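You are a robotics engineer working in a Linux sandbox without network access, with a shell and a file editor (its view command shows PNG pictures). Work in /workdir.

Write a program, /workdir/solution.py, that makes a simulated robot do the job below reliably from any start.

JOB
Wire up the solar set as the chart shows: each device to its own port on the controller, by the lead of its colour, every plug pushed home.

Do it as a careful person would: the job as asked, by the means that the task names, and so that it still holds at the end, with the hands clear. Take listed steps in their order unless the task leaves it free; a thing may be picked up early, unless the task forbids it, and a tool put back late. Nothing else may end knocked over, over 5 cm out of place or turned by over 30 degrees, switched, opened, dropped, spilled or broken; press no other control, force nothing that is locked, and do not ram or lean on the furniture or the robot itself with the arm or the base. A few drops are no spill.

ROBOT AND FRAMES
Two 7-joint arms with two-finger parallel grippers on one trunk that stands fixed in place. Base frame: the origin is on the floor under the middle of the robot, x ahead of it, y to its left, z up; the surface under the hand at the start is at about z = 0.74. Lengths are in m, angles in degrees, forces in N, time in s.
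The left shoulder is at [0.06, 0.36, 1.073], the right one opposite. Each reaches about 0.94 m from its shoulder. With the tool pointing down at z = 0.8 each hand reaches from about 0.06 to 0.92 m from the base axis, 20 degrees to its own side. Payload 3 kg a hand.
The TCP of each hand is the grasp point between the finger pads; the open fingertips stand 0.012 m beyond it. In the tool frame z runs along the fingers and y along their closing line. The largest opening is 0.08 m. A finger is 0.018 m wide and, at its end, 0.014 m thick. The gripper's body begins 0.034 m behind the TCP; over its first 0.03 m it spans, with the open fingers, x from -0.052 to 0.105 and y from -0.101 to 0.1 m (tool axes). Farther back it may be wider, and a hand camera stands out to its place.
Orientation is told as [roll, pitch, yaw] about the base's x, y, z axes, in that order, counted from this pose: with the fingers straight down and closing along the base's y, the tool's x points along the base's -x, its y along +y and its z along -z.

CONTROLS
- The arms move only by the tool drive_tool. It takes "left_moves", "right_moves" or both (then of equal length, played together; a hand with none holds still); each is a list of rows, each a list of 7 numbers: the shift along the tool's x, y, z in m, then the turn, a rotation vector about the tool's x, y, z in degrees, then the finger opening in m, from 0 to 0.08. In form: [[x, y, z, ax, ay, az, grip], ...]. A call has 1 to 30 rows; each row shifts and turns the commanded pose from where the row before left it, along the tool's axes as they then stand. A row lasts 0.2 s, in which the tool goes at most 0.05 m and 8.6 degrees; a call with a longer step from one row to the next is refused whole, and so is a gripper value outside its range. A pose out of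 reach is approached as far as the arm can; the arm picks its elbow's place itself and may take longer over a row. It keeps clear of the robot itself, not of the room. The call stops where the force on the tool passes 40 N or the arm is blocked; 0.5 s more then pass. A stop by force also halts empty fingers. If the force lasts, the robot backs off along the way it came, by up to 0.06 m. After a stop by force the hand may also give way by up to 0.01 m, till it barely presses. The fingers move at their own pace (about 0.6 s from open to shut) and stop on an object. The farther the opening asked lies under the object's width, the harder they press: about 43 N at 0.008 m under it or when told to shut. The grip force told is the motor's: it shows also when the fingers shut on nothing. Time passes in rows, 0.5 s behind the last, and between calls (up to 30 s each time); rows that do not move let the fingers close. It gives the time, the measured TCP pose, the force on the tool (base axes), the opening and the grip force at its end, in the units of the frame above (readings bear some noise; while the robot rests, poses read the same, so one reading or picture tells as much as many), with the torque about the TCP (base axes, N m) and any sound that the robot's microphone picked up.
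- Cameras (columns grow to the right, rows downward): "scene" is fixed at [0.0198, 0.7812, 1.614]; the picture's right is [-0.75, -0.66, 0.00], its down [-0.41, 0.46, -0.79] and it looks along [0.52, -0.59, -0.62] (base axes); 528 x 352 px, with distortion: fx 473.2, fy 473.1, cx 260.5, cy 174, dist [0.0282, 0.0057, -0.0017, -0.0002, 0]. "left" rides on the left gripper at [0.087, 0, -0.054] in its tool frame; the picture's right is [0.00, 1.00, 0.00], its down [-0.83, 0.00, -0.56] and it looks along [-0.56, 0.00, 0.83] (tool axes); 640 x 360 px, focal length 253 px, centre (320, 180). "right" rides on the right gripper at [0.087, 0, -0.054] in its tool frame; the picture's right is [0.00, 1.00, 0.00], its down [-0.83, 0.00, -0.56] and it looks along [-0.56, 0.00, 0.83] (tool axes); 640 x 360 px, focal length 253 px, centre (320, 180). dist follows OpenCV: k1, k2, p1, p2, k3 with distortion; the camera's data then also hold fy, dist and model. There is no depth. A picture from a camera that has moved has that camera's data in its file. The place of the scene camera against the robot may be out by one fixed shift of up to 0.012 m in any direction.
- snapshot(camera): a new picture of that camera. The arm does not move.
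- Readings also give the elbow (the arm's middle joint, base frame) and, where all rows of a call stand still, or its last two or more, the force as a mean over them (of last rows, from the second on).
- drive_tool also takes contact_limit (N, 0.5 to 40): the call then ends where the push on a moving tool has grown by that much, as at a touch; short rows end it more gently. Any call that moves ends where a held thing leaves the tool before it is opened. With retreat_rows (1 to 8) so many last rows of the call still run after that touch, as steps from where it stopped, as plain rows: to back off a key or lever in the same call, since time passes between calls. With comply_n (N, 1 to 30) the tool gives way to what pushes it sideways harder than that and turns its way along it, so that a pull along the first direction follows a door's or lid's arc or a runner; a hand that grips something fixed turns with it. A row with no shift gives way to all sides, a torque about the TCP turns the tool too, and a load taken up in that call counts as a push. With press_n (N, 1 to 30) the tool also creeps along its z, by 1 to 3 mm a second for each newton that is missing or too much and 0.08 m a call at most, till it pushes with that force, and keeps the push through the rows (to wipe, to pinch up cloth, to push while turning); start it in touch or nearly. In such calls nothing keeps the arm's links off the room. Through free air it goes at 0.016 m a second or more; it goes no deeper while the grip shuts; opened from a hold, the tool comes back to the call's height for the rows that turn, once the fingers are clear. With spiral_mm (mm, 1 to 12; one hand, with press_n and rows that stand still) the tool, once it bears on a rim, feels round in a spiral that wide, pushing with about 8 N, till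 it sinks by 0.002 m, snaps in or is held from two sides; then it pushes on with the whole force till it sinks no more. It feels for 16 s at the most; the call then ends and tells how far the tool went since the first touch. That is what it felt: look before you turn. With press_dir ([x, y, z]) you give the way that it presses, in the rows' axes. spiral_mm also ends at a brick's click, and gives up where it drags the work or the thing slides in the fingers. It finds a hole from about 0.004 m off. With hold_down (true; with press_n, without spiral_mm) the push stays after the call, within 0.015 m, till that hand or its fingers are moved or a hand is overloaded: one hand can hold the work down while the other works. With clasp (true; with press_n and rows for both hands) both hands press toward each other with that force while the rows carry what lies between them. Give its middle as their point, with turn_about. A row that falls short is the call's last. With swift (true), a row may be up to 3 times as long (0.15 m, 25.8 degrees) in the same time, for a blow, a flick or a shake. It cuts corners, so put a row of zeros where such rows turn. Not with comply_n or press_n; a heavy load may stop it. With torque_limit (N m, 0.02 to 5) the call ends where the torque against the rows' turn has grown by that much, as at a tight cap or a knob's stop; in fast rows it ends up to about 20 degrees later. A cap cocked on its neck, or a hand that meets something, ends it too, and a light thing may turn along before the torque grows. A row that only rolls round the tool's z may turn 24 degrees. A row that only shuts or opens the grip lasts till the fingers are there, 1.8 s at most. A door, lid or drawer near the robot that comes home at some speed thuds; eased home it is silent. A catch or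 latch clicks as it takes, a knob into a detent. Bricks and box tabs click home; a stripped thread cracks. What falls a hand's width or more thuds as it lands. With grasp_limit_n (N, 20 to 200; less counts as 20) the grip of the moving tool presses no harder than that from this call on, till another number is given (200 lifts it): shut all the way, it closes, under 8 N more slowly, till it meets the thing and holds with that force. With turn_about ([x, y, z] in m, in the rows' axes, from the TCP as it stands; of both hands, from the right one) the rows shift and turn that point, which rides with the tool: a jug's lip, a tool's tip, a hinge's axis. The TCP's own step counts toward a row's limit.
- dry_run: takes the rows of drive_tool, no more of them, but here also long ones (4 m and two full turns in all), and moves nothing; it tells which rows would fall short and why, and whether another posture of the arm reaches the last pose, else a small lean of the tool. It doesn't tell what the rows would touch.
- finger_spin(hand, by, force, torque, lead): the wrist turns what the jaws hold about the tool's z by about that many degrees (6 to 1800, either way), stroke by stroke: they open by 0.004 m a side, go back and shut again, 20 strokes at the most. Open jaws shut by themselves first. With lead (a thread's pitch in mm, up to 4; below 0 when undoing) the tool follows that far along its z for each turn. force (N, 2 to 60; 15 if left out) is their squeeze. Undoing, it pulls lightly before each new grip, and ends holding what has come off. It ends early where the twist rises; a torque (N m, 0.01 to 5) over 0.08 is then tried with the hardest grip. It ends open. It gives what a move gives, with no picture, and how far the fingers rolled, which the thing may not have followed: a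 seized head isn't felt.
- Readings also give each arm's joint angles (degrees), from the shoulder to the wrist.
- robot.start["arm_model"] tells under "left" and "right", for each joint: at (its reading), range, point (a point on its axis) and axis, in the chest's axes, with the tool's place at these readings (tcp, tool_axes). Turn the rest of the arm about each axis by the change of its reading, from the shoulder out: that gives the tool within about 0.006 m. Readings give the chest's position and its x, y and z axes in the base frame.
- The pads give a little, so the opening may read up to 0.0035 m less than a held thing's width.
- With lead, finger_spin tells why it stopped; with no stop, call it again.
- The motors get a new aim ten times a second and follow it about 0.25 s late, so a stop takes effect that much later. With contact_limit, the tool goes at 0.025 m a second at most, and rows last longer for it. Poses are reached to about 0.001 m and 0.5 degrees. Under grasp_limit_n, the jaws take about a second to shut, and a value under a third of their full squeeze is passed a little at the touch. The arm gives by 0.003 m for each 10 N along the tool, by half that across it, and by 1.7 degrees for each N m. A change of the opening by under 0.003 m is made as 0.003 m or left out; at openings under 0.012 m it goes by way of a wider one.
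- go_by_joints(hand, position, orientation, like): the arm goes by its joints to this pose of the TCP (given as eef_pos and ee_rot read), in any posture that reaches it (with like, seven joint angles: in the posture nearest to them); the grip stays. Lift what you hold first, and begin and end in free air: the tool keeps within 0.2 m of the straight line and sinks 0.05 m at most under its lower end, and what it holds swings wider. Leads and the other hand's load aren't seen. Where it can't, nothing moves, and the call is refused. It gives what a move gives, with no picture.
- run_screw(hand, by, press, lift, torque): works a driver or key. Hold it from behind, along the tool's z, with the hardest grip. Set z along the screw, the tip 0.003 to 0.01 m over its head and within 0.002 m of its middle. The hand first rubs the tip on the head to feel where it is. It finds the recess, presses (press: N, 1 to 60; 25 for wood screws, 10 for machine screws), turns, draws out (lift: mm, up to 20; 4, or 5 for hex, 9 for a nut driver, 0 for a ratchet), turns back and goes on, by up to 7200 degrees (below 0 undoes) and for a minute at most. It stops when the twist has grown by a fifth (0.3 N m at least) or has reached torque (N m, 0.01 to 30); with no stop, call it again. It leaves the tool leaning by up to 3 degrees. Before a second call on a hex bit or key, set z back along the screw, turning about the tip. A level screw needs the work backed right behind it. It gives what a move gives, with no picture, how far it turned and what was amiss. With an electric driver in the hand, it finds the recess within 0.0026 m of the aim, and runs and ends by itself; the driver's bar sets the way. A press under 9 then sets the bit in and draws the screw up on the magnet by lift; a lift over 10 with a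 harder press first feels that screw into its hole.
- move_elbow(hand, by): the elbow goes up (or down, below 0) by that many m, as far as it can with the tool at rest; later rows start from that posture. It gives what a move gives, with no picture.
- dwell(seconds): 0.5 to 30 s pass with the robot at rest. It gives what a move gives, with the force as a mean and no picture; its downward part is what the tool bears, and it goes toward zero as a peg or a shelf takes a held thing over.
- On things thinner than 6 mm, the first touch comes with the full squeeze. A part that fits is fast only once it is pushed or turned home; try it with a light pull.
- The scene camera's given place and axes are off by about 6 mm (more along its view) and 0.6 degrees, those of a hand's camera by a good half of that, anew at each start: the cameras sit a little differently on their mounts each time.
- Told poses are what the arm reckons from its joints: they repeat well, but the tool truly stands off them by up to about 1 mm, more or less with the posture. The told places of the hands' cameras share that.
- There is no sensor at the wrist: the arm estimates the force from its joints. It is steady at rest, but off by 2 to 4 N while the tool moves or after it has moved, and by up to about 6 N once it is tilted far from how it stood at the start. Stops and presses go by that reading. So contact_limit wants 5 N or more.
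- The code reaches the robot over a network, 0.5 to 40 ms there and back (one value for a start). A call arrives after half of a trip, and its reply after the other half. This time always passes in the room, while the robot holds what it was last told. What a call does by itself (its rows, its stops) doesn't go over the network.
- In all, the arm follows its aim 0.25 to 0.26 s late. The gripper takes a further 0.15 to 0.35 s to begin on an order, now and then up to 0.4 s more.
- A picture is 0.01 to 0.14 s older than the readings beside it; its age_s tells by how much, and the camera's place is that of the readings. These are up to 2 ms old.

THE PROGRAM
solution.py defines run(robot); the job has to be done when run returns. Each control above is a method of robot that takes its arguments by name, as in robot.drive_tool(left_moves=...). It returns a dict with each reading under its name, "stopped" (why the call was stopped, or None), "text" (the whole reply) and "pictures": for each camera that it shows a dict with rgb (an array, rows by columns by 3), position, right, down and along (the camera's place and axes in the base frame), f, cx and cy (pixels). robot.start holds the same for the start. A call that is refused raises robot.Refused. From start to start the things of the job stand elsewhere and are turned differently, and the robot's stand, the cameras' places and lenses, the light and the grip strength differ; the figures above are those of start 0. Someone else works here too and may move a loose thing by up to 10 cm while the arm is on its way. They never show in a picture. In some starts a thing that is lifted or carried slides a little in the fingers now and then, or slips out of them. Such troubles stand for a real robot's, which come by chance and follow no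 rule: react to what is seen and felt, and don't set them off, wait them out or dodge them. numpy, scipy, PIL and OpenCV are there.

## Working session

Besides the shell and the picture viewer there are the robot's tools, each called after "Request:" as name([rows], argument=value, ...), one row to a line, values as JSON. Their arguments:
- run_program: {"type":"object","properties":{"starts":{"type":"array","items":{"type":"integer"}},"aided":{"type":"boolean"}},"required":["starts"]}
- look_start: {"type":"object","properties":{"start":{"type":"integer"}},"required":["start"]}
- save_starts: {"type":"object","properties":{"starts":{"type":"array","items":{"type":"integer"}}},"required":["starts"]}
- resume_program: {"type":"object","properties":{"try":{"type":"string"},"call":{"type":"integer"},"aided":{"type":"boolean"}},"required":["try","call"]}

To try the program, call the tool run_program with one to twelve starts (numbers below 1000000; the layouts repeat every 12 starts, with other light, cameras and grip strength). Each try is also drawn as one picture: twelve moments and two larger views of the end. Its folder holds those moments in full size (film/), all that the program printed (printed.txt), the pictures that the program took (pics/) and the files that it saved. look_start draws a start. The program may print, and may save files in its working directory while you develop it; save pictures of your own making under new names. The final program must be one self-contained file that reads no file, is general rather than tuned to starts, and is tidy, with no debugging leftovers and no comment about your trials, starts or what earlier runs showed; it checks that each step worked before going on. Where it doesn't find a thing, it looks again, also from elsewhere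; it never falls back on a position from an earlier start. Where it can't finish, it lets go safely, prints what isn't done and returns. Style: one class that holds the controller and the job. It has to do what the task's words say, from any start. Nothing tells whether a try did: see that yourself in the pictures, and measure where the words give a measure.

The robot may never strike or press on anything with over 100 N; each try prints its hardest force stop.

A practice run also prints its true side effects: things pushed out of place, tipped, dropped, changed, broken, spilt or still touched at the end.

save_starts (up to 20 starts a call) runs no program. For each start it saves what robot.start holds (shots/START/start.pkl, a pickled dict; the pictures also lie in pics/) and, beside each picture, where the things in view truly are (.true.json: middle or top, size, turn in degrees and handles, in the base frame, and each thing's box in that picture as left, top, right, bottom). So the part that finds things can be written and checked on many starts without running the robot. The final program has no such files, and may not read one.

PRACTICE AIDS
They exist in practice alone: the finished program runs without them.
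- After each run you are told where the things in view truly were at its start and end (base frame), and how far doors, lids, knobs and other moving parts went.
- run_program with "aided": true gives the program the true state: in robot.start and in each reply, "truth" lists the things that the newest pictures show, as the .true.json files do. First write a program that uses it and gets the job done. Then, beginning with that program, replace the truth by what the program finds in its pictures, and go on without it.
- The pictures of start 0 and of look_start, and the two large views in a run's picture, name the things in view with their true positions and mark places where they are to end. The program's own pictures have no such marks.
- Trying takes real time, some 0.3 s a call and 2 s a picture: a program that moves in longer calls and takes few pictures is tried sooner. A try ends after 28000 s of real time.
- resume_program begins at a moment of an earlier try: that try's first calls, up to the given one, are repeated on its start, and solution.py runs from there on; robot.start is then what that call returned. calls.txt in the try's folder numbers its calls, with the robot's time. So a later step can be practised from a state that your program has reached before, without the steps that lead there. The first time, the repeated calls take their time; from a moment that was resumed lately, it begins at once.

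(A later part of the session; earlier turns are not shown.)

```bash
cd /workdir && cat mk.sh && wc -l src/* && cat src/a_head.py
```

```text
#!/bin/bash
cd /workdir
if [ "$1" = final ]; then cat src/a_head.py src/b_job.py > solution.py; else cat src/a_head.py src/b_job.py src/z_debug.py > solution.py; fi
python3 -m py_compile solution.py && wc -l solution.py
  460 src/a_head.py
  713 src/b_job.py
  100 src/z_debug.py
 1273 total
"""Wires up the solar set: five leads, each from its device to that device's port on the controller."""
import itertools
from types import SimpleNamespace as Record

import cv2
import numpy as np
from scipy import ndimage
from scipy.optimize import least_squares
from scipy.sparse.csgraph import shortest_path
from scipy.spatial.distance import cdist
from scipy.spatial.transform import Rotation

# The chart, row by row. The controller's ports bear the same names from left to right.
CHART = {'red': 'battery', 'yellow': 'panel', 'blue': 'pump', 'white': 'lamp', 'green': 'radio'}
COLOURS = tuple(CHART)
ORDER = ('white', 'green', 'blue', 'red', 'yellow')     # so that no lead comes to lie over a socket still to be used
HANDS = ('left', 'right')
SIDE = {'left': 1, 'right': -1}
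UP = np.array([0.0, 0.0, 1.0])

# The set. Boxes are (x0, x1, y0, y1, z1) from a device's socket, with the lead colours found on them.
PORT_PITCH, PORT_HEIGHT = 0.044, 0.0365
CONTROLLER = (-0.048, 0.048, -0.111, 0.111, 0.0)
DEVICES = {
    'panel': [((-0.028, 0.068, -0.038, 0.038, 0.0), 'white'), ((0.085, 0.2, -0.09, 0.09, 0.18), 'white blue')],
    'battery': [((-0.028, 0.118, -0.049, 0.049, 0.0), 'white'), ((0.08, 0.118, -0.04, 0.04, 0.02), 'white red')],
    'lamp': [((-0.028, 0.098, -0.043, 0.043, 0.0), 'white'), ((0.035, 0.09, -0.027, 0.027, 0.075), 'white')],
    'radio': [((-0.028, 0.098, -0.05, 0.05, 0.0), 'white yellow red'), ((0.06, 0.09, -0.045, -0.02, 0.015), 'white')],
    'pump': [((-0.028, 0.118, -0.041, 0.041, 0.0), 'white blue'), ((0.04, 0.13, -0.05, 0.05, 0.055), 'white blue yellow')]}
BENCH = (-0.2, 0.135, -0.48, 0.465)     # the free table top around the controller: x0, x1, y0, y1
SURROUNDINGS = [(0.28, 0.6, -0.6, 0.9, 0.4), (-0.9, 0.6, -0.8, -0.53, 0.315), (-0.2, 0.3, 0.465, 0.9, 0.028)]
WOOD = np.array([174.0, 140.0, 92.0])

# A plug, from the middle of its body; its first axis points to the pin.
HALF_WIDTH, HALF_LENGTH, PIN_TIP, TAIL, CABLE_RADIUS = 0.007, 0.015, 0.024, 0.028, 0.002
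PLUG_BODY = np.array(list(itertools.product((-HALF_LENGTH, HALF_LENGTH), *[(-HALF_WIDTH, HALF_WIDTH)] * 2)))
PLUG_TAIL = np.array([(x, y * half, z * half) for x, half in ((-TAIL, 0.0022), (-0.012, 0.0042)) for y in (-1, 1) for z in (-1, 1)])
LYING_SLACK = (0.01, 0.01, 1e-5, 1e-3, 1e-3, 0.4)

# The hand in its tool frame, as boxes (x0, x1, y0, y1, z0, z1); a finger's y counts from its pad.
CAMERA = np.array([0.087, 0.0, -0.054])
GAZE = np.array([-0.563, 0.0, 0.826])
FINGER = np.array([(-0.009, 0.009, 0.0, 0.014, -0.006, 0.012), (-0.01, 0.01, 0.0, 0.02, -0.02, -0.006),
                   (-0.0105, 0.0105, 0.0, 0.027, -0.036, -0.02)])
PALM = np.array([(-0.019, 0.019, -0.092, 0.092, -0.05, -0.034), (-0.026, 0.026, -0.102, 0.102, -0.075, -0.045),
                 (-0.033, 0.033, -0.102, 0.102, -0.125, -0.07), (-0.054, -0.03, -0.016, 0.016, -0.085, -0.044),
                 (0.073, 0.093, -0.014, 0.014, -0.08, -0.046), (0.09, 0.101, -0.014, 0.014, -0.08, -0.056),
                 (0.1, 0.11, -0.014, 0.014, -0.08, -0.064), (0.02, 0.1, -0.014, 0.014, -0.1, -0.065),
                 (-0.055, 0.055, -0.055, 0.055, -0.28, -0.125)])
HAND_ENDS = np.array([(0.0, 0.0, 0.0), (0.0, 0.085, -0.06), (0.0, -0.085, -0.06), (0.09, 0.0, -0.07)])

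# An arm: balls around its elbow, forearm, wrist and flange, and the joint angles in which it works freely.
ARM_RADII = np.array([0.125, 0.105, 0.08, 0.06])
FREE_RANGE = np.array([(-164, 164), (-99, 99), (-164, 164), (32, 174), (-164, 164), (-20, 179), (-209, 119)])
POSTURES = np.array([(20 - swivel, 40, swivel, 105, bend, 45, roll)
                     for swivel in (-60, -30, 0, 30, 60) for bend in (-45, 45) for roll in (-160, -45, 70)], float)


# ---------------------------------------------------------------------------------------------- geometry

def unit(vector):
    return np.asarray(vector, float) / np.linalg.norm(vector, axis=-1, keepdims=True)


def bearing(vector):
    return float(np.degrees(np.arctan2(vector[1], vector[0])))


def heading(degrees):
    return np.array([np.cos(np.radians(degrees)), np.sin(np.radians(degrees)), 0.0])


def wrapped(degrees, middle=0.0):
    return (degrees - middle + 180.0) % 360.0 - 180.0 + middle


def attitude(yaw, tilt):
    """Tool axes as columns. A positive tilt leans the fingers toward the yaw's heading, camera low."""
    cy, sy, ct, st = np.cos(np.radians(yaw)), np.sin(np.radians(yaw)), np.cos(np.radians(tilt)), np.sin(np.radians(tilt))
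    return np.array([[-cy * ct, -sy, cy * st], [-sy * ct, cy, sy * st], [-st, 0.0, -ct]])


def plug_axes(axis, side=None):
    """A plug's axes as columns; unless told otherwise it rests on a face."""
    if side is None:
        side = np.cross(UP, axis) if abs(axis[2]) < 0.99 else (0.0, 1.0, 0.0)
    top = unit(np.cross(axis, side))
    return np.column_stack([axis, np.cross(top, axis), top])


def corners(box):
    return np.array(list(itertools.product(box[0:2], box[2:4], box[4:6])))


def box_distance(points, boxes):
    """Signed distance from each point to the nearest of the boxes."""
    out = np.maximum(boxes[:, 0::2] - points[..., None, :], points[..., None, :] - boxes[:, 1::2])
    return (np.linalg.norm(np.maximum(out, 0.0), axis=-1) + np.minimum(out.max(-1), 0.0)).min(-1)


def finger_boxes(inner, outer):
    """The room both fingers take while the opening goes from inner to outer."""
    one = FINGER + np.array([0, 0, inner / 2, outer / 2, 0, 0])
    return np.vstack([one, one[:, [0, 1, 3, 2, 4, 5]] * [1, 1, -1, -1, 1, 1]])


def edge_points(boxes, spacing=0.012):
    """Points along the edges of boxes."""
    points = []
    for box in boxes:
        for k in range(3):
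            spans = [box[0:2], box[2:4], box[4:6]]
            spans[k] = np.linspace(*spans[k], int(np.ptp(spans[k]) / spacing) + 2)
            points += itertools.product(*spans)
    return np.unique(np.array(points), axis=0)


def arm_chain(model, joints):
    """For rows of joint angles: the joints' pivots and axes, the TCP and the tool's axes."""
    turn, shift = np.tile(np.eye(3), (len(joints), 1, 1)), np.asarray(model['chest'])
    pivots, axes = [], []
    for point, axis, angle in zip(model['point'], model['axis'], np.radians(joints - model['at']).T):
        pivots.append(turn @ point + shift)
        axes.append(turn @ axis)
        turn = turn @ Rotation.from_rotvec(np.outer(angle, axis)).as_matrix()
        shift = pivots[-1] - turn @ point
    return Record(pivots=np.stack(pivots, 1), axes=np.stack(axes, 1), tcp=turn @ model['tcp'] + shift, tool=turn @ model['tool_axes'].T)


def steer(model, joints, goal, rounds):
    """Takes rows of joint angles toward a pose by the least joint travel, as the arm does by itself."""
    for _ in range(rounds):
        arm = arm_chain(model, joints)
        error = np.hstack([goal.position - arm.tcp, 0.3 * Rotation.from_matrix(goal.axes @ arm.tool.transpose(0, 2, 1)).as_rotvec()])
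        slopes = np.concatenate([np.cross(arm.axes, arm.tcp[:, None] - arm.pivots), 0.3 * arm.axes], 2)
        step = np.degrees(slopes @ np.linalg.solve(slopes.transpose(0, 2, 1) @ slopes + 1e-4 * np.eye(6), error[..., None]))[..., 0]
        joints = np.clip(joints + step / np.maximum(np.abs(step).max(1, keepdims=True) / 25, 1), *model['range'].T)
    return joints


def cheapest(options, surcharge, count, limit=1000):
    """The few cheapest options, once a surcharge that is slow to work out is added to their costs."""
    best = []
    for option in sorted(options, key=lambda each: each.cost)[:limit]:
        if option.cost == np.inf or (len(best) == count and option.cost > best[-1].cost):
            break
        option.cost += surcharge(option)
        if option.cost < np.inf:
            best = sorted(best + [option], key=lambda each: each.cost)[:count]
    return best


# ---------------------------------------------------------------------------------------------- pictures

def project(view, points):
    local = (np.asarray(points) - view.position) @ view.axes.T
    return view.centre + view.f * local[..., :2] / np.maximum(local[..., 2:], 0.01)


def rays(view, pixels):
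    flat = (np.asarray(pixels) - view.centre) / view.f
    return unit(np.concatenate([flat, np.ones_like(flat[..., :1])], -1) @ view.axes)


def sample(view, image, points, outside=0.0):
    """The values of one of the view's images where a grid of points appears."""
    pixels = project(view, points).astype(np.float32)
    return cv2.remap(image, pixels[..., 0], pixels[..., 1], cv2.INTER_LINEAR, borderValue=(outside,) * 4)


def level_grid(x0, x1, y0, y1, z, step):
    return np.stack(np.broadcast_arrays(np.arange(x0, x1, step)[:, None], np.arange(y0, y1, step), z), -1)


def remount(view, mount):
    """Moves a view's camera from its told place by the error of its mount (shift and turn, camera axes)."""
    view.position = view.told_position + mount[:3] @ view.told_axes
    view.axes = Rotation.from_rotvec(mount[3:]).as_matrix() @ view.told_axes
    return view


def paint(view, image, points, value, rim=2):
    """Fills the outline of a convex solid in one of the view's images."""
    if ((points - view.position) @ view.axes[2]).max() > 0.02:
        hull = cv2.convexHull(np.round(project(view, points)).astype(np.int32))
        cv2.fillConvexPoly(image, hull, value)
        cv2.polylines(image, [hull], True, value, 2 * rim)


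def outline_distance(view, points, pixels):
    """How many pixels each pixel lies outside the outline of a convex solid."""
    seen = project(view, points)
    hull = seen[cv2.convexHull(seen.astype(np.float32), returnPoints=False)[:, 0]]
    edges = np.roll(hull, -1, 0) - hull
    normals = unit(np.column_stack([edges[:, 1], -edges[:, 0]]))
    return (pixels @ normals.T - (hull * normals).sum(1)).max(1)


def colour_shares(rgb, on_wood):
    """For each lead colour, how much each pixel of a white-balanced picture is of it, from 0 to 1."""
    r, g, b = cv2.split(rgb)
    least, most = cv2.min(cv2.min(r, g), b), cv2.max(cv2.max(r, g), b)

    def ramp(value, low, high):
        return np.clip((value - low) / (high - low), 0.0, 1.0).astype(np.float32)

    def away_from(share):       # wood blends with green into yellow and with blue into grey
        return 1 - ramp(cv2.dilate(share, np.ones((3, 3))), 0.0, 0.4)

    blueness = np.minimum(b - r, 2 * (b - g)) / (b + 30)
    green = ramp(np.minimum(g - r, 1.4 * (g - b)) / (g + 30), 0.04, 0.26)
    return {'red': ramp((r - g - 1.2 * np.abs(g - b)) / (r + 45), 0.1, 0.34), 'green': green,
            'blue': ramp(blueness + 0.12 * on_wood, 0.17, 0.38),
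            'yellow': ramp((g - b - 1.4 * np.abs(r - g)) / (g + 20), 0.13, 0.32) * away_from(green),
            'white': ramp(least / (most + 1), 0.72, 0.86) * ramp(least, 105, 155) * away_from(ramp(blueness, 0.18, 0.4))}


def ring_score(grey):
    """How much a top view at 1 mm a pixel looks like a socket's ring and hole around each pixel."""
    grey = cv2.GaussianBlur(grey, (0, 0), 0.8)
    slope = (cv2.Sobel(grey, -1, 1, 0) + 1j * cv2.Sobel(grey, -1, 0, 1)) / 8
    slope /= np.sqrt(np.abs(slope) ** 2 + 2.25)
    offset = np.arange(-15, 16) + 1j * np.arange(-15, 16)[:, None]
    score = 1.0
    for radius, fold in ((12.0, 2), (3.5, 1)):
        band = np.exp(-0.5 * ((np.abs(offset) - radius) / 0.8) ** 2)
        kernel, field = band / band.sum() * np.exp(1j * fold * np.angle(offset)), slope ** fold
        score = score * np.clip(cv2.filter2D(field.real.astype(np.float32), -1, kernel.real)
                                + cv2.filter2D(field.imag.astype(np.float32), -1, kernel.imag), 0, 1)
    return np.sqrt(score)


def ring_map(view, grid):
    grey = view.rgb.min(2)
    return ring_score(sample(view, grey, grid)) * sample(view, np.ones_like(grey), grid)


def find_rings(view, centre):
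    """The pixels at which a view shows sockets, on low tops and on tall ones."""
    found = []
    for height in (-0.004, 0.029):
        grid = level_grid(centre[0] - 0.06, centre[0] + 0.22, centre[1] - 0.45, centre[1] + 0.45, centre[2] + height, 0.001)
        score = ring_map(view, grid)
        peaks = (score == cv2.dilate(score, np.ones((15, 15)))) & (score > 0.7)
        for i, j in np.argwhere(peaks[1:-1, 1:-1]) + 1:
            shift = [(a - c) / (2 * a - 4 * b + 2 * c - 1e-9) for a, b, c in (score[i - 1:i + 2, j], score[i, j - 1:j + 2])]
            found.append((score[i, j], project(view, grid[i, j] + 0.001 * np.array(shift + [0]))))
    rings = []
    for _, pixel in sorted(found, key=lambda peak: -peak[0]):
        if all(np.linalg.norm(pixel - other) > 5 for other in rings):
            rings.append(pixel)
    return rings


def adjust_bundle(views, centre):
    """The sockets seen in several views, and with them the mount error of each hand's camera."""
    sights = [(k, pixel) for k, view in enumerate(views) for pixel in view.rings]
    owner, pixels = np.array([k for k, _ in sights]), np.array([pixel for _, pixel in sights])
    origins = np.array([views[k].position for k in owner])
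    ways = np.array([rays(views[k], pixel) for k, pixel in sights])
    heights = centre[2] + np.arange(-0.022, 0.048, 0.002)
    hits = origins + ways * ((heights[:, None] - origins[:, 2]) / ways[:, 2])[..., None]
    near = np.exp(-0.5 * (np.linalg.norm(hits[:, :, None] - hits[:, None], axis=-1) / 0.007) ** 2)
    label, points = np.full(len(sights), -1), []
    while len(points) < 2 * len(CHART):
        free = label < 0
        support = (near * free).sum(2) * free
        level, seed = np.unravel_index(support.argmax(), support.shape)
        if support[level, seed] < 2.2:
            break
        members = free & (near[level, seed] > 0.03)
        label[members] = len(points)
        points.append(hits[level, members].mean(0))

    def misfit(x):
        errors = [x[:12] / np.tile([0.004] * 3 + [0.006] * 3, 2)]
        for k, view in enumerate(views):
            remount(view, x[:12].reshape(2, 6)[HANDS.index(view.hand)])
            used = (owner == k) & (label >= 0)
            errors.append(2 * (project(view, x[12:].reshape(-1, 3)[label[used]]) - pixels[used]).ravel())
        return np.concatenate(errors)

    x = least_squares(misfit, np.r_[np.zeros(12), np.ravel(points)], loss='soft_l1', x_scale=0.003).x
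    return dict(zip(HANDS, x[:12].reshape(2, 6))), x[12:].reshape(-1, 3)


def known(view, colour, height):
    """Where a view would show something of this colour at this height, and nothing else of it."""
    return (view.cover < height) & ~view.lookalike[colour]


def fit_plug(views, colour, centre, axes, slack):
    """Moves a plug until its outline fits the views. slack: how far it may shift along and turn about its axes."""
    slack = np.asarray(slack, float)
    plug = Record(colour=colour, centre=centre, axes=axes, fill=0.0, spill=1.0, tail=0.0, views=0)

    def placed(x):
        turned = axes @ Rotation.from_rotvec(x[3:6] * slack[3:]).as_matrix()
        return centre + axes @ (x[:3] * slack[:3]), turned

    def distances(view, pixels, middle, turned):
        return [outline_distance(view, middle + part @ turned.T, pixels) for part in (PLUG_BODY, PLUG_TAIL)]

    def misfit(x):
        errors, pose = [x], placed(x)
        for view, pixels, shares, _ in patches:
            outside = np.minimum(*distances(view, pixels, *pose)) - 0.6 * x[6]
            errors.append(0.5 - 0.5 * np.tanh(outside / 1.3) - shares)
        return np.concatenate(errors)

    x = np.zeros(7)
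    for _ in range(2):
        patches, (middle, turned) = [], placed(x)
        for view in views:
            scale = view.f / max((middle - view.position) @ view.axes[2], 0.05)
            reach = np.arange(-int(0.045 * scale), int(0.045 * scale) + 1)
            pixels = np.stack(np.meshgrid(reach, reach), -1).reshape(-1, 2) + np.round(project(view, middle)).astype(int)
            body, tail = distances(view, pixels, middle, turned)
            use = ((pixels >= 0) & (pixels < view.rgb.shape[1::-1])).all(1)
            use[use] = known(view, colour, middle[2])[pixels[use, 1], pixels[use, 0]]
            if (body < 0).any() and use[body < 0].mean() > 0.6:
                use &= (body < 0.007 * scale) | (tail < 0)
                patches.append((view, pixels[use], view.shares[colour][pixels[use, 1], pixels[use, 0]], scale))
        if not patches:
            return plug
        x = least_squares(misfit, x, max_nfev=15, ftol=1e-3).x
    plug.centre, plug.axes = placed(x)
    marks = []
    for view, pixels, shares, scale in patches:
        body, tail = distances(view, pixels, plug.centre, plug.axes)
        zones = (body < -0.001 * scale, (body > 0.002 * scale) & (tail > 0.002 * scale), (tail < 0) & (body > 0.002 * scale))
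        marks.append([(shares[zone].sum() + 0.5) / (zone.sum() + 1) for zone in zones])
    plug.fill, plug.spill, plug.tail = np.mean(marks, 0)
    plug.views = len(patches)
    return plug


def agreed_share(views, colour, grid):
    """The least share of a colour that the views show on a level grid, and how many of them see each point."""
    least, count = np.ones(grid.shape[:2], np.float32), np.zeros(grid.shape[:2], int)
    for view in views:
        seen = sample(view, known(view, colour, grid[0, 0, 2]).astype(np.float32), grid) > 0.5
        least = np.where(seen, np.minimum(least, sample(view, view.shares[colour], grid)), least)
        count += seen
    return least * (count > 0), count


def find_plugs(views, colour, area, heights):
    """The loose plugs of a colour over an area, the clearest first."""
    step, seeds = 0.002, []
    disc = cv2.getStructuringElement(cv2.MORPH_ELLIPSE, (7, 7)).astype(np.float32)
    for level, height in enumerate(heights):
        grid = level_grid(*area, height, step)
        share, count = agreed_share(views, colour, grid)
        core = cv2.filter2D(share * (count > (level > 0)), -1, disc / disc.sum())
        blobs, number = ndimage.label(core > 0.62)
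        for k in range(1, number + 1):
            blob = blobs == k
            peak = np.unravel_index((cv2.GaussianBlur(core * blob, (0, 0), 3.0) * blob).argmax(), blob.shape)
            seeds.append((core[blob].sum() * 0.8 ** level, grid[peak]))
    plugs, tried = [], []
    for _, seed in sorted(seeds, key=lambda entry: -entry[0]):
        if len(tried) >= 6 or any(np.linalg.norm((seed - other) * [1, 1, 0.4]) < 0.014 for other in tried):
            continue
        tried.append(seed)
        ways = np.array([heading(angle) for angle in range(0, 360, 10)])
        spokes = agreed_share(views, colour, seed + ways[:, None] * np.arange(0.008, 0.03, 0.002)[:, None])[0].mean(1)
        axis = ways[(spokes + np.roll(spokes, 18) + 0.5 * np.roll(spokes, 1) + 0.5 * np.roll(spokes, -1)).argmax()]
        fits = [fit_plug(views, colour, seed, plug_axes(sign * axis), (0.01, 0.01, 0.003, 0.02, 0.1, 0.5)) for sign in (1, -1)]
        plug = max(fits, key=lambda fit: fit.fill - fit.spill + 0.5 * fit.tail)
        if plug.fill > 0.7 and plug.spill < 0.35 and all(np.linalg.norm((plug.centre - other.centre) * [1, 1, 0.4]) > 0.012 for other in plugs):
            if plug.centre[2] < heights[0] + 0.0045 and abs(plug.axes[2, 0]) < 0.17:
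                level = plug_axes(heading(bearing(plug.axes[:, 0])))
                plug = fit_plug(views, colour, np.r_[plug.centre[:2], heights[0]], level, LYING_SLACK)
            plugs.append(plug)
    return sorted(plugs, key=lambda fit: fit.spill - fit.fill - 0.5 * fit.tail)


def find_cables(views, area, table):
    """For each colour, the points at which all views agree on it: on the table, and in the air above it."""
    bits = 1 << np.arange(len(COLOURS), dtype=np.uint8)
    packed = []
    for view in views:
        shown = sum(bit * (cv2.dilate(view.shares[c], np.ones((3, 3))) > 0.45).astype(np.uint8) for bit, c in zip(bits, COLOURS))
        plain = sum(bit * (~view.lookalike[c]).astype(np.uint8) for bit, c in zip(bits, COLOURS))
        packed.append((shown, plain, np.zeros_like(shown)))
    clouds = {colour: [] for colour in COLOURS}
    for level, height in enumerate(np.arange(table + 0.003, table + 0.17, 0.004)):
        points = level_grid(*area, height, 0.002 if level == 0 else 0.003).reshape(-1, 3)
        denied, once, twice, fresh = np.zeros((4, len(points)), np.uint8)
        places = []
        for view, (shown, plain, explained) in zip(views, packed):
            pixels = np.round(project(view, points)).astype(int)
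            inside = np.clip(pixels, 0, np.array(view.rgb.shape[1::-1]) - 1)
            place = (inside[:, 1], inside[:, 0])
            seen = plain[place] * ((inside == pixels).all(1) & (view.cover[place] < height))
            denied |= seen & ~shown[place]
            twice |= once & seen
            once |= seen
            fresh |= seen & ~explained[place]
            places.append(place)
        present = twice & fresh & ~denied
        for bit, colour in zip(bits, COLOURS):
            clouds[colour].append(points[present & bit > 0])
            for (rows, columns), (_, _, explained) in zip(places, packed) if level == 0 else ():
                marks = np.zeros_like(explained)
                marks[rows[present & bit > 0], columns[present & bit > 0]] = bit
                explained |= cv2.dilate(marks, np.ones((5, 5)))
    return {colour: thinned(np.vstack(points)) for colour, points in clouds.items()}


def thinned(points, cell=0.005):
    """One point for each occupied cell."""
    _, group, count = np.unique(np.floor(points / cell), axis=0, return_inverse=True, return_counts=True)
    return np.column_stack([np.bincount(group.ravel(), points[:, k], len(count)) for k in range(3)]) / count[:, None]


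def trace_cable(views, plug, table, step=0.006):
    """Follows a plug's cable over the table: its points from the plug's tail on."""
    point = np.r_[(plug.centre - TAIL * plug.axes[:, 0])[:2], table + 0.004]
    paths = [(0.0, bearing(-plug.axes[:, 0]), [point])]
    turns = np.arange(-24, 25, 6)
    for _ in range(45):
        ahead = np.array([[path[-1] + step * heading(angle + turn) for turn in turns] for _, angle, path in paths])
        share = agreed_share(views, plug.colour, ahead)[0]
        gains = np.array([score for score, _, _ in paths])[:, None] + share - 0.3 - (turns / 45) ** 2
        paths = [(gains[i, j], paths[i][1] + turns[j], paths[i][2] + [ahead[i, j]])
                 for i, j in zip(*np.unravel_index(np.argsort(-gains, axis=None)[:40], gains.shape))]
    points = np.array(paths[0][2])
    share = agreed_share(views, plug.colour, points[None])[0][0]
    return points[:np.cumsum(share - 0.2).argmax() + 1]


def covered_lengths(views, plugs, table):
    """For each colour, over how many millimetres it hides the cables of these plugs."""
    lengths = dict.fromkeys(COLOURS, 0.0)
    for plug in plugs:
        run = trace_cable(views, plug, table)
        fine = np.linspace(run, np.vstack([run[1:], run[-1:]]), 6, endpoint=False) + 0.001 * UP
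        own = agreed_share(views, plug.colour, fine)[0]
        for colour in COLOURS:
            lengths[colour] += np.clip(agreed_share(views, colour, fine)[0] - own, 0, 1).sum()
    return lengths


def cable_sections(points, start):
    """Clear, fairly level stretches of a cable: where each is, how far from start along the cable, and which way start lies."""
    points = np.vstack([start, points])
    gaps = cdist(points, points)
    lengths = shortest_path(gaps * (1 + (gaps / 0.02) ** 4), directed=False, indices=0)
    sections = []
    for k in np.argsort(lengths)[1:]:
        near = gaps[k] < 0.016
        if near.sum() > 4 and all(np.linalg.norm(points[k] - other.point) > 0.01 for other in sections):
            middle = points[near].mean(0)
            _, spread, ways = np.linalg.svd(points[near] - middle)
            way = ways[0] * np.sign((points[near] - middle) @ ways[0] @ -lengths[near] or 1.0)
            if spread[0] > 2 * spread[1] and abs(way[2]) < 0.6:
                sections.append(Record(point=middle, length=lengths[k], way=heading(bearing(way))))
    return sections
```

```bash
cd /workdir && sed -n 1,360p src/b_job.py
```

```text
# ---------------------------------------------------------------------------------------------- poses

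def pose(position, yaw, tilt):
    return Record(position=np.array(position, float), yaw=float(yaw), tilt=float(tilt), axes=attitude(yaw, tilt))


def shifted(start, shift):
    return pose(start.position + shift, start.yaw, start.tilt)


def raised(start, height):
    return shifted(start, UP * max(height - start.position[2], 0.0))


def overreach(hand, position, axes):
    """By how much a pose lies beyond the arm's easy reach, and the level way back toward the shoulder."""
    back = np.array([0.06, 0.36 * SIDE[hand], 1.073]) - position + 0.207 * axes[:, 2]
    along = back @ axes[:, 2]
    return np.hypot(along, np.linalg.norm(back - along * axes[:, 2]) - 0.088) - 0.67, unit(back * [1, 1, 0])


def within_reach(hand, goal):
    for _ in range(4):
        excess, back = overreach(hand, goal.position, goal.axes)
        goal = shifted(goal, back * max(excess, 0.0))
    return goal


def strain(hand, goal):
    """A cost for poses near the end of the arm's reach."""
    excess = overreach(hand, goal.position, goal.axes)[0]
    return np.inf if excess > 0.03 else max(excess + 0.02, 0.0) * 30


def course(hand, route, step, turn):
    """Evenly spaced poses along a route, after its first one."""
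    poses = []
    for start, goal in zip(route, route[1:]):
        shift, swing = goal.position - start.position, np.array([wrapped(goal.yaw - start.yaw), goal.tilt - start.tilt])
        count = int(max(np.linalg.norm(shift) / step, np.linalg.norm(swing) / turn)) + 1
        inner = [pose(start.position + shift * k / count, *([start.yaw, start.tilt] + swing * k / count)) for k in range(1, count)]
        poses += [within_reach(hand, each) if np.linalg.norm(swing) > 15 else each for each in inner] + [goal]
    return poses


def rows_through(start, poses, opening):
    """Rows for drive_tool that lead from start through the poses."""
    rows = []
    for before, after in zip([start] + poses, poses):
        shift, swing = after.position - before.position, Rotation.from_matrix(before.axes.T @ after.axes).as_rotvec()
        count = int(max(np.linalg.norm(shift) / 0.049, np.degrees(np.linalg.norm(swing)) / 8.5)) + 1
        for k in range(count):
            axes = before.axes @ Rotation.from_rotvec(swing * k / count).as_matrix()
            rows.append((axes.T @ shift / count).tolist() + (np.degrees(swing) / count).tolist() + [opening])
    return rows


def finger_drop(tilt):
    """How far below the TCP the fingers' lowest corner is."""
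    return 0.012 * np.cos(np.radians(tilt)) + 0.009 * abs(np.sin(np.radians(tilt)))


def as_held(plug, grasp):
    """A plug's middle and axis in the tool frame, once the fingers have shut on it and lined it up."""
    flat = np.array([1.0, 0.0, 1.0])
    return Record(centre=(plug.centre - grasp.position) @ grasp.axes * flat, axis=unit(plug.axes[:, 0] @ grasp.axes * flat))


def upright_over(socket, held, yaw, height=0.0):
    """The pose in which a held plug points straight down, its tip at a height over the socket."""
    tilt = np.degrees(np.arctan2(held.axis[0], held.axis[2]))
    return pose(socket + UP * height - attitude(yaw, tilt) @ (held.centre + PIN_TIP * held.axis), yaw, tilt)


class SolarWiring:
    """Drives the two arms and does the job.

    A plug is taken by its sides with the hand leaning back over its cable. The hand then leans the other way, which
    points the pin down, and pushes it in. A plug that can't be taken like that is first laid somewhere better.
    """

    WIDE, AJAR = 0.08, 0.03         # finger openings: to look, and around a plug
    TRAVEL, CARRY = 0.235, 0.16     # heights of the TCP over the table: empty, and with a plug
    SPAN = 0.38                     # how far apart a lead's plugs may be laid
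    SNAG = 14                       # the pull, in N, at which a move among the cables ends

    def __init__(self, robot):
        self.robot = robot
        self.readings = robot.start
        self.arms = {hand: {name: np.array(value) for name, value in robot.start['arm_model'][hand].items()}
                     | {'chest': robot.start['chest position']} for hand in HANDS}
        self.opening = {hand: min(float(robot.start[hand + '_opening']), self.WIDE) for hand in HANDS}
        self.mounts = {hand: np.zeros(6) for hand in HANDS}
        self.gains = {}
        self.table = 0.74
        self.centre = None                                  # of the controller's top
        self.bench = None
        self.sockets = {}                                   # (colour, 'port' or 'device') -> place
        self.solids = []
        self.seated = {}                                    # the same keys -> axes of the plug that sits there
        self.views, self.plugs, self.cables = [], {}, {}    # the last survey
        self.setbacks = dict.fromkeys(COLOURS, 0)
        self.failures = []                                  # poses in which a step didn't work
        self.palm_points = edge_points(PALM)

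    # ------------------------------------------------------------------------------------------ moving

    def where(self, hand):
        axes = Rotation.from_euler('xyz', self.readings[hand + '_ee_rot'], degrees=True).as_matrix() @ attitude(0, 0)
        here = pose(self.readings[hand + '_eef_pos'], bearing(axes[:, 1]) - 90, np.degrees(np.arctan2(-axes[2, 0], -axes[2, 2])))
        here.axes = axes
        return here

    def is_at(self, hand, goal, margin):
        here = self.where(hand)
        turn = Rotation.from_matrix(here.axes.T @ goal.axes).magnitude()
        return np.linalg.norm(here.position - goal.position) < margin and turn < 10 * margin

    def move(self, routes, step=0.045, **options):
        """Leads one hand or both through their lists of poses. True if they arrived."""
        rows = {hand: rows_through(self.where(hand), course(hand, [self.where(hand)] + goals, step, 8.0), self.opening[hand])
                for hand, goals in routes.items()}
        count = max(len(each) for each in rows.values()) + 1
        for hand in rows:
            rows[hand] += [[0.0] * 6 + [self.opening[hand]]] * (count - len(rows[hand]))
        for first in range(0, count, 30):
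            self.readings = self.robot.drive_tool(**{hand + '_moves': rows[hand][first:first + 30] for hand in rows}, **options)
            if self.readings['stopped']:
                return False
        return all(self.is_at(hand, goals[-1], 0.008) for hand, goals in routes.items())

    def feel(self, hand, goals, limit=SNAG, step=0.02):
        """Moves slowly, and no further once something resists."""
        return self.move({hand: goals}, step, contact_limit=limit)

    def rest(self):
        self.readings = self.robot.dwell(seconds=0.5)

    def set_fingers(self, hand, opening):
        self.opening[hand] = opening
        self.readings = self.robot.drive_tool(**{hand + '_moves': [[0.0] * 6 + [opening]] * 4})
        return self.readings[hand + '_opening']

    def above(self, hand, goal, height):
        return within_reach(hand, raised(goal, self.table + height))

    def fixed_boxes(self):
        ground = np.r_[self.centre[:2], self.table]
        return np.array([box for box, _ in self.solids] + [self.box_at(ground, box) for box in SURROUNDINGS])

    def postures(self, hand, route):
        """The postures in which an arm can begin a route, the best first, with costs for the limits and things it comes near."""
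        model, now, boxes = self.arms[hand], np.array(self.readings[hand + '_joint angles']), self.fixed_boxes()
        tall = boxes[boxes[:, 5] > self.table + self.CARRY]

        def closeness(arm, floor):
            elbow, wrist, flange = arm.pivots[:, 3], arm.pivots[:, 4], arm.pivots[:, 6]
            links = box_distance(np.stack([elbow, (elbow + wrist) / 2, wrist, flange], 1), boxes) - ARM_RADII
            ends = arm.tcp[:, None] + HAND_ENDS @ arm.tool.transpose(0, 2, 1)
            gap = np.hstack([links, box_distance(ends, tall) - 0.03, ends[..., 2] - floor]).min(1)
            return (np.maximum(0.03 - gap, 0) / 0.012) ** 2 + 20 * np.maximum(1.15 - elbow[:, 2], 0)

        first = joints = steer(model, np.vstack([now, POSTURES]), route[0], 16)
        swing = np.max([closeness(arm_chain(model, now + share * (first - now)), self.table + self.CARRY)
                        for share in np.linspace(0.15, 0.85, 6)], 0)
        worst = 0.0
        for goal in route[:1] + course(hand, route, 0.09, 25):
            joints = steer(model, joints, goal, 3)
            arm, margin = arm_chain(model, joints), np.minimum(joints - FREE_RANGE[:, 0], FREE_RANGE[:, 1] - joints).min(1)
            miss = np.linalg.norm(arm.tcp - goal.position, axis=1) + 0.1 * np.linalg.norm(arm.tool - goal.axes, axis=(1, 2))
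            worst = np.maximum(worst, closeness(arm, 0.0) + (np.maximum(20 - margin, 0) / 8) ** 2 + 1000 * miss)
        costs = worst + swing + np.abs(first - now).max(1) / 150
        return [Record(joints=first[k], cost=costs[k]) for k in np.argsort(costs)]

    def swing_to(self, hand, route):
        """Takes a raised, empty hand by its joints to the beginning of a route. True if it arrived."""
        goal, postures = route[0], self.postures(hand, route)
        orientation = Rotation.from_matrix(goal.axes @ attitude(0, 0).T).as_euler('xyz', degrees=True)
        for posture in (each for each in postures if each.cost < postures[0].cost + 4):
            if self.is_at(hand, goal, 0.005) and np.abs(posture.joints - self.readings[hand + '_joint angles']).max() < 10:
                return True
            try:
                self.readings = self.robot.go_by_joints(hand=hand, position=goal.position.tolist(), orientation=orientation.tolist(),
                                                        like=posture.joints.tolist())
                return self.is_at(hand, goal, 0.02)
            except self.robot.Refused:
                continue
        return False

    def park(self, *hands):
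        goals = {hand: pose([0.38, 0.48 * SIDE[hand], 1.14], 0, 0) for hand in hands}
        for hand in sorted(hands, key=lambda each: -SIDE[each] * self.where(each).position[1]):
            if not self.is_at(hand, goals[hand], 0.02):
                self.rise(hand)
                if not self.swing_to(hand, [goals[hand]]):
                    self.move({hand: [goals[hand]]})

    def rise(self, hand):
        """Takes an empty hand up to where it can travel. If a cable hangs on it, it first draws back from under that."""
        for aside in (0.0, 0.04, -0.08, 0.0):
            here = self.where(hand)
            if here.position[2] > self.table + self.TRAVEL - 0.02 or self.feel(hand, [self.above(hand, here, self.TRAVEL)]):
                return
            self.feel(hand, [shifted(self.where(hand), attitude(here.yaw, 0) @ [0.05, aside, 0.015])])

    # ------------------------------------------------------------------------------------------ looking

    def as_view(self, hand, picture):
        view = Record(hand=hand, rgb=picture['rgb'].astype(np.float32), f=picture['f'], centre=np.array([picture['cx'], picture['cy']]),
                      told_position=np.array(picture['position']), told_axes=np.array([picture[k] for k in ('right', 'down', 'along')]),
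                      tool=self.where(hand), opening=self.readings[hand + '_opening'])
        return remount(view, self.mounts[hand])

    def photograph(self, *hands):
        self.rest()
        return [self.as_view(hand, self.robot.snapshot(camera=hand)['pictures'][hand]) for hand in hands]

    def interpret(self, view):
        """Adds to a view what hides the table in it, what could be taken for a lead, and the leads' colours."""
        size = view.rgb.shape[:2]
        view.cover = np.zeros(size, np.float32)
        lookalike = {colour: np.ones(size, np.uint8) for colour in COLOURS}
        pixels = np.stack(np.meshgrid(np.arange(size[1]), np.arange(size[0])), -1)
        ways = rays(view, pixels)
        ground = view.position + ways * ((self.table - view.position[2]) / np.minimum(ways[..., 2:], -1e-3))
        bare = ((ground[..., :2] > self.bench[0::2]) & (ground[..., :2] < self.bench[1::2])).all(-1)
        for mask in lookalike.values():
            mask[bare] = 0
        for box, colours in sorted(self.solids, key=lambda solid: solid[0][5]):
            paint(view, view.cover, corners(box), box[5])
            for colour, mask in lookalike.items():
                paint(view, mask, corners(box), int(colour in colours))
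        for key, axes in self.seated.items():
            middle = self.sockets[key] + UP * HALF_LENGTH
            paint(view, view.cover, middle + PLUG_BODY @ axes.T, middle[2] + HALF_LENGTH, 1)
        for finger in np.split(finger_boxes(view.opening, view.opening), 2):
            points = np.vstack([corners(box) for box in finger] + [corners(finger[-1]) - [0, 0, 0.015]])
            paint(view, view.cover, view.tool.position + points @ view.tool.axes.T, 9.0)
        view.lookalike = {colour: mask > 0 for colour, mask in lookalike.items()}
        wood = view.rgb[bare & (view.cover == 0)]
        wood = np.median(wood, 0) if len(wood) > 5000 else WOOD
        gain = self.gains.setdefault(view.hand, WOOD / wood * wood[1] / WOOD[1])
        view.shares = colour_shares(view.rgb * (gain * WOOD[1] / wood[1]).astype(np.float32), bare & (view.cover == 0))
        return view

    def lookout(self, hand, eye, yaw, tilt):
        """The pose that puts the hand's camera at eye: counted from the controller, y toward the hand's side."""
        yaw *= SIDE[hand]
        return within_reach(hand, pose(self.centre + np.multiply(eye, [1, SIDE[hand], 1]) - attitude(yaw, tilt) @ CAMERA, yaw, tilt))

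    def overview(self, shift=(0.0, 0.0, 0.0)):
        """Four pictures of the table: each hand takes one of its own side and one of the middle."""
        inner, outer = sorted(HANDS, key=lambda hand: SIDE[hand] * (self.where(hand).position[1] - self.centre[1]))
        routes = {hand: [self.lookout(hand, np.add((-0.18, 0.06, 0.28), shift), 0, -8),
                         self.lookout(hand, np.add((-0.04, 0.29, 0.29), shift), 0, -24)] for hand in HANDS}
        routes[outer].reverse()
        for hand in (inner, outer):
            self.rise(hand)
            if not self.swing_to(hand, routes[hand]):
                self.park(hand)
                self.swing_to(hand, routes[hand])
        self.opening = dict.fromkeys(HANDS, self.WIDE)
        views = []
        for stop in range(2):
            self.move({hand: [routes[hand][stop]] for hand in HANDS})
            views += self.photograph(*HANDS)
        return views

    def find_controller(self):
        """Finds the row of five ports, from further places if the first pictures don't show it."""
        views = [self.as_view(hand, self.robot.start['pictures'][hand]) for hand in HANDS]
        grid = level_grid(0.4, 0.9, -0.5, 0.5, self.table + PORT_HEIGHT, 0.001)
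        for x, y in ((0.42, 0.15), (0.36, 0.25), (0.5, 0.12), (None, None)):
            rows = [sum(np.roll(cv2.dilate(ring_map(view, grid), np.ones((5, 5))), round(k * PORT_PITCH * 1000), 1) for k in range(-2, 3))
                    for view in views]
            best = max(rows, key=np.max)
            if best.max() > 4.1:
                self.centre = grid[np.unravel_index(best.argmax(), best.shape)]
                return True
            if x is not None:
                self.move({hand: [pose([x, SIDE[hand] * y - 0.05, 1.05], 0, -10)] for hand in HANDS})
                views = self.photograph(*HANDS)
        return False

    def measure_set(self):
        """Measures the ten sockets and the cameras' mounts together, and tells the devices apart."""
        self.park(*HANDS)
        views = self.overview()
        for spread in (0.0, 0.04, -0.04):
            for hand, other in (HANDS, HANDS[::-1]):
                stops = [self.lookout(hand, np.array([x, y + spread, 0.0]) - distance * attitude(yaw, tilt) @ GAZE, yaw, tilt)
                         for x, y, yaw, tilt, distance in ((0.1, 0.18, 35, 10, 0.23), (0.05, 0.04, -25, 0, 0.2), (0.08, 0.08, -100, -10, 0.22),
                                                           (0.08, 0.04, -180, -34, 0.23), (0.14, 0.26, -180, -34, 0.21), (0.13, 0.25, -60, -5, 0.21))]
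                self.park(other)
                for goal in stops if self.swing_to(hand, [self.above(hand, stops[0], self.TRAVEL)] + stops) else ():
                    self.move({hand: [goal]})
                    views += self.photograph(hand)
                self.move({hand: [self.above(hand, self.where(hand), self.TRAVEL)]})
            for view in views:
                view.rings = getattr(view, 'rings', None) or find_rings(view, self.centre)
            self.mounts, points = adjust_bundle(views, self.centre)
            if len(points) == 2 * len(CHART) and self.name_sockets(points, views):
                return True
        return False

    def name_sockets(self, points, views):
        """Sorts the sockets into ports and devices; a device is known by its colour and height."""
        points = points[np.argsort(np.linalg.norm((points - self.centre) * [1, 0.5, 0], axis=1))]
        ports, others = sorted(points[:5], key=lambda point: -point[1]), points[5:]
        if np.abs(np.linalg.norm(np.diff(ports, axis=0), axis=1) - PORT_PITCH).max() > 0.003:
            return False
        around = np.array([[0.019 * heading(angle) for angle in range(-30, 121, 10)]])
        tops = np.array([np.median([np.median(sample(view, view.rgb, point + around)[0], 0) for view in views
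                                    if any(np.linalg.norm(project(view, point) - ring) < 3 for ring in view.rings)], 0) for point in others])
        left, devices = list(range(len(others))), {}
        for name, mark in (('radio', tops[:, 0] - tops[:, 2]), ('pump', tops[:, 2] - tops[:, 0]), ('battery', others[:, 2]),
                           ('lamp', tops.min(1)), ('panel', -tops.max(1))):
            left.sort(key=lambda k: mark[k])
            devices[name] = others[left.pop()]
        self.centre = np.mean(ports, 0)
        self.table = self.centre[2] - PORT_HEIGHT
        self.bench = BENCH + self.centre[[0, 0, 1, 1]]
        for port, (colour, name) in zip(ports, CHART.items()):
            self.sockets[colour, 'port'], self.sockets[colour, 'device'] = port, devices[name]
        parts = [(self.centre, CONTROLLER, 'white')] + [(devices[name], *part) for name in DEVICES for part in DEVICES[name]]
        self.solids = [(self.box_at(origin, box), colours.split()) for origin, box, colours in parts]
        return True

    def box_at(self, origin, box):
        return np.r_[box[:4] + origin[[0, 0, 1, 1]], self.table, origin[2] + box[4]]

    def survey(self, shift=(0.0, 0.0, 0.0)):
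        """Finds the loose plugs and the run of the cables, and notes any socket that has lost its plug."""
        views = self.overview(shift)
        for key in list(self.seated):
            x, y, z = self.sockets[key]
            grid = level_grid(x - 0.02, x + 0.02, y - 0.02, y + 0.02, z, 0.001)
            if max(ring_map(view, grid)[17:24, 17:24].max() for view in views) > 0.95:
                del self.seated[key]
        self.views = [self.interpret(view) for view in views]
        heights = self.table + HALF_WIDTH + np.array([0.0, 0.012, 0.024, PORT_HEIGHT])
        self.plugs = {colour: find_plugs(self.views, colour, self.bench, heights)[:len(self.open_sockets(colour))]
                      if self.open_sockets(colour) else [] for colour in COLOURS}
        self.cables = find_cables(self.views, self.bench + [0, 0.03, 0, 0], self.table)

    def open_sockets(self, colour):
        return [(colour, end) for end in ('port', 'device') if (colour, end) not in self.seated]

    # ------------------------------------------------------------------------------------------ planning

    def agenda(self):
        """The leads still to do: one that is begun comes first, one that lies under another waits for that."""
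        todo = [colour for colour in ORDER if self.open_sockets(colour)]
        covered = {colour: covered_lengths(self.views, self.plugs[colour], self.table) for colour in todo}
        return sorted(todo, key=lambda colour: (self.setbacks[colour] // 4, len(self.open_sockets(colour)),
                                                any(covered[colour][other] > covered[other][colour] + 1.5 for other in todo)))

    def obstacles(self, plug=None, cable_stays=True):
```

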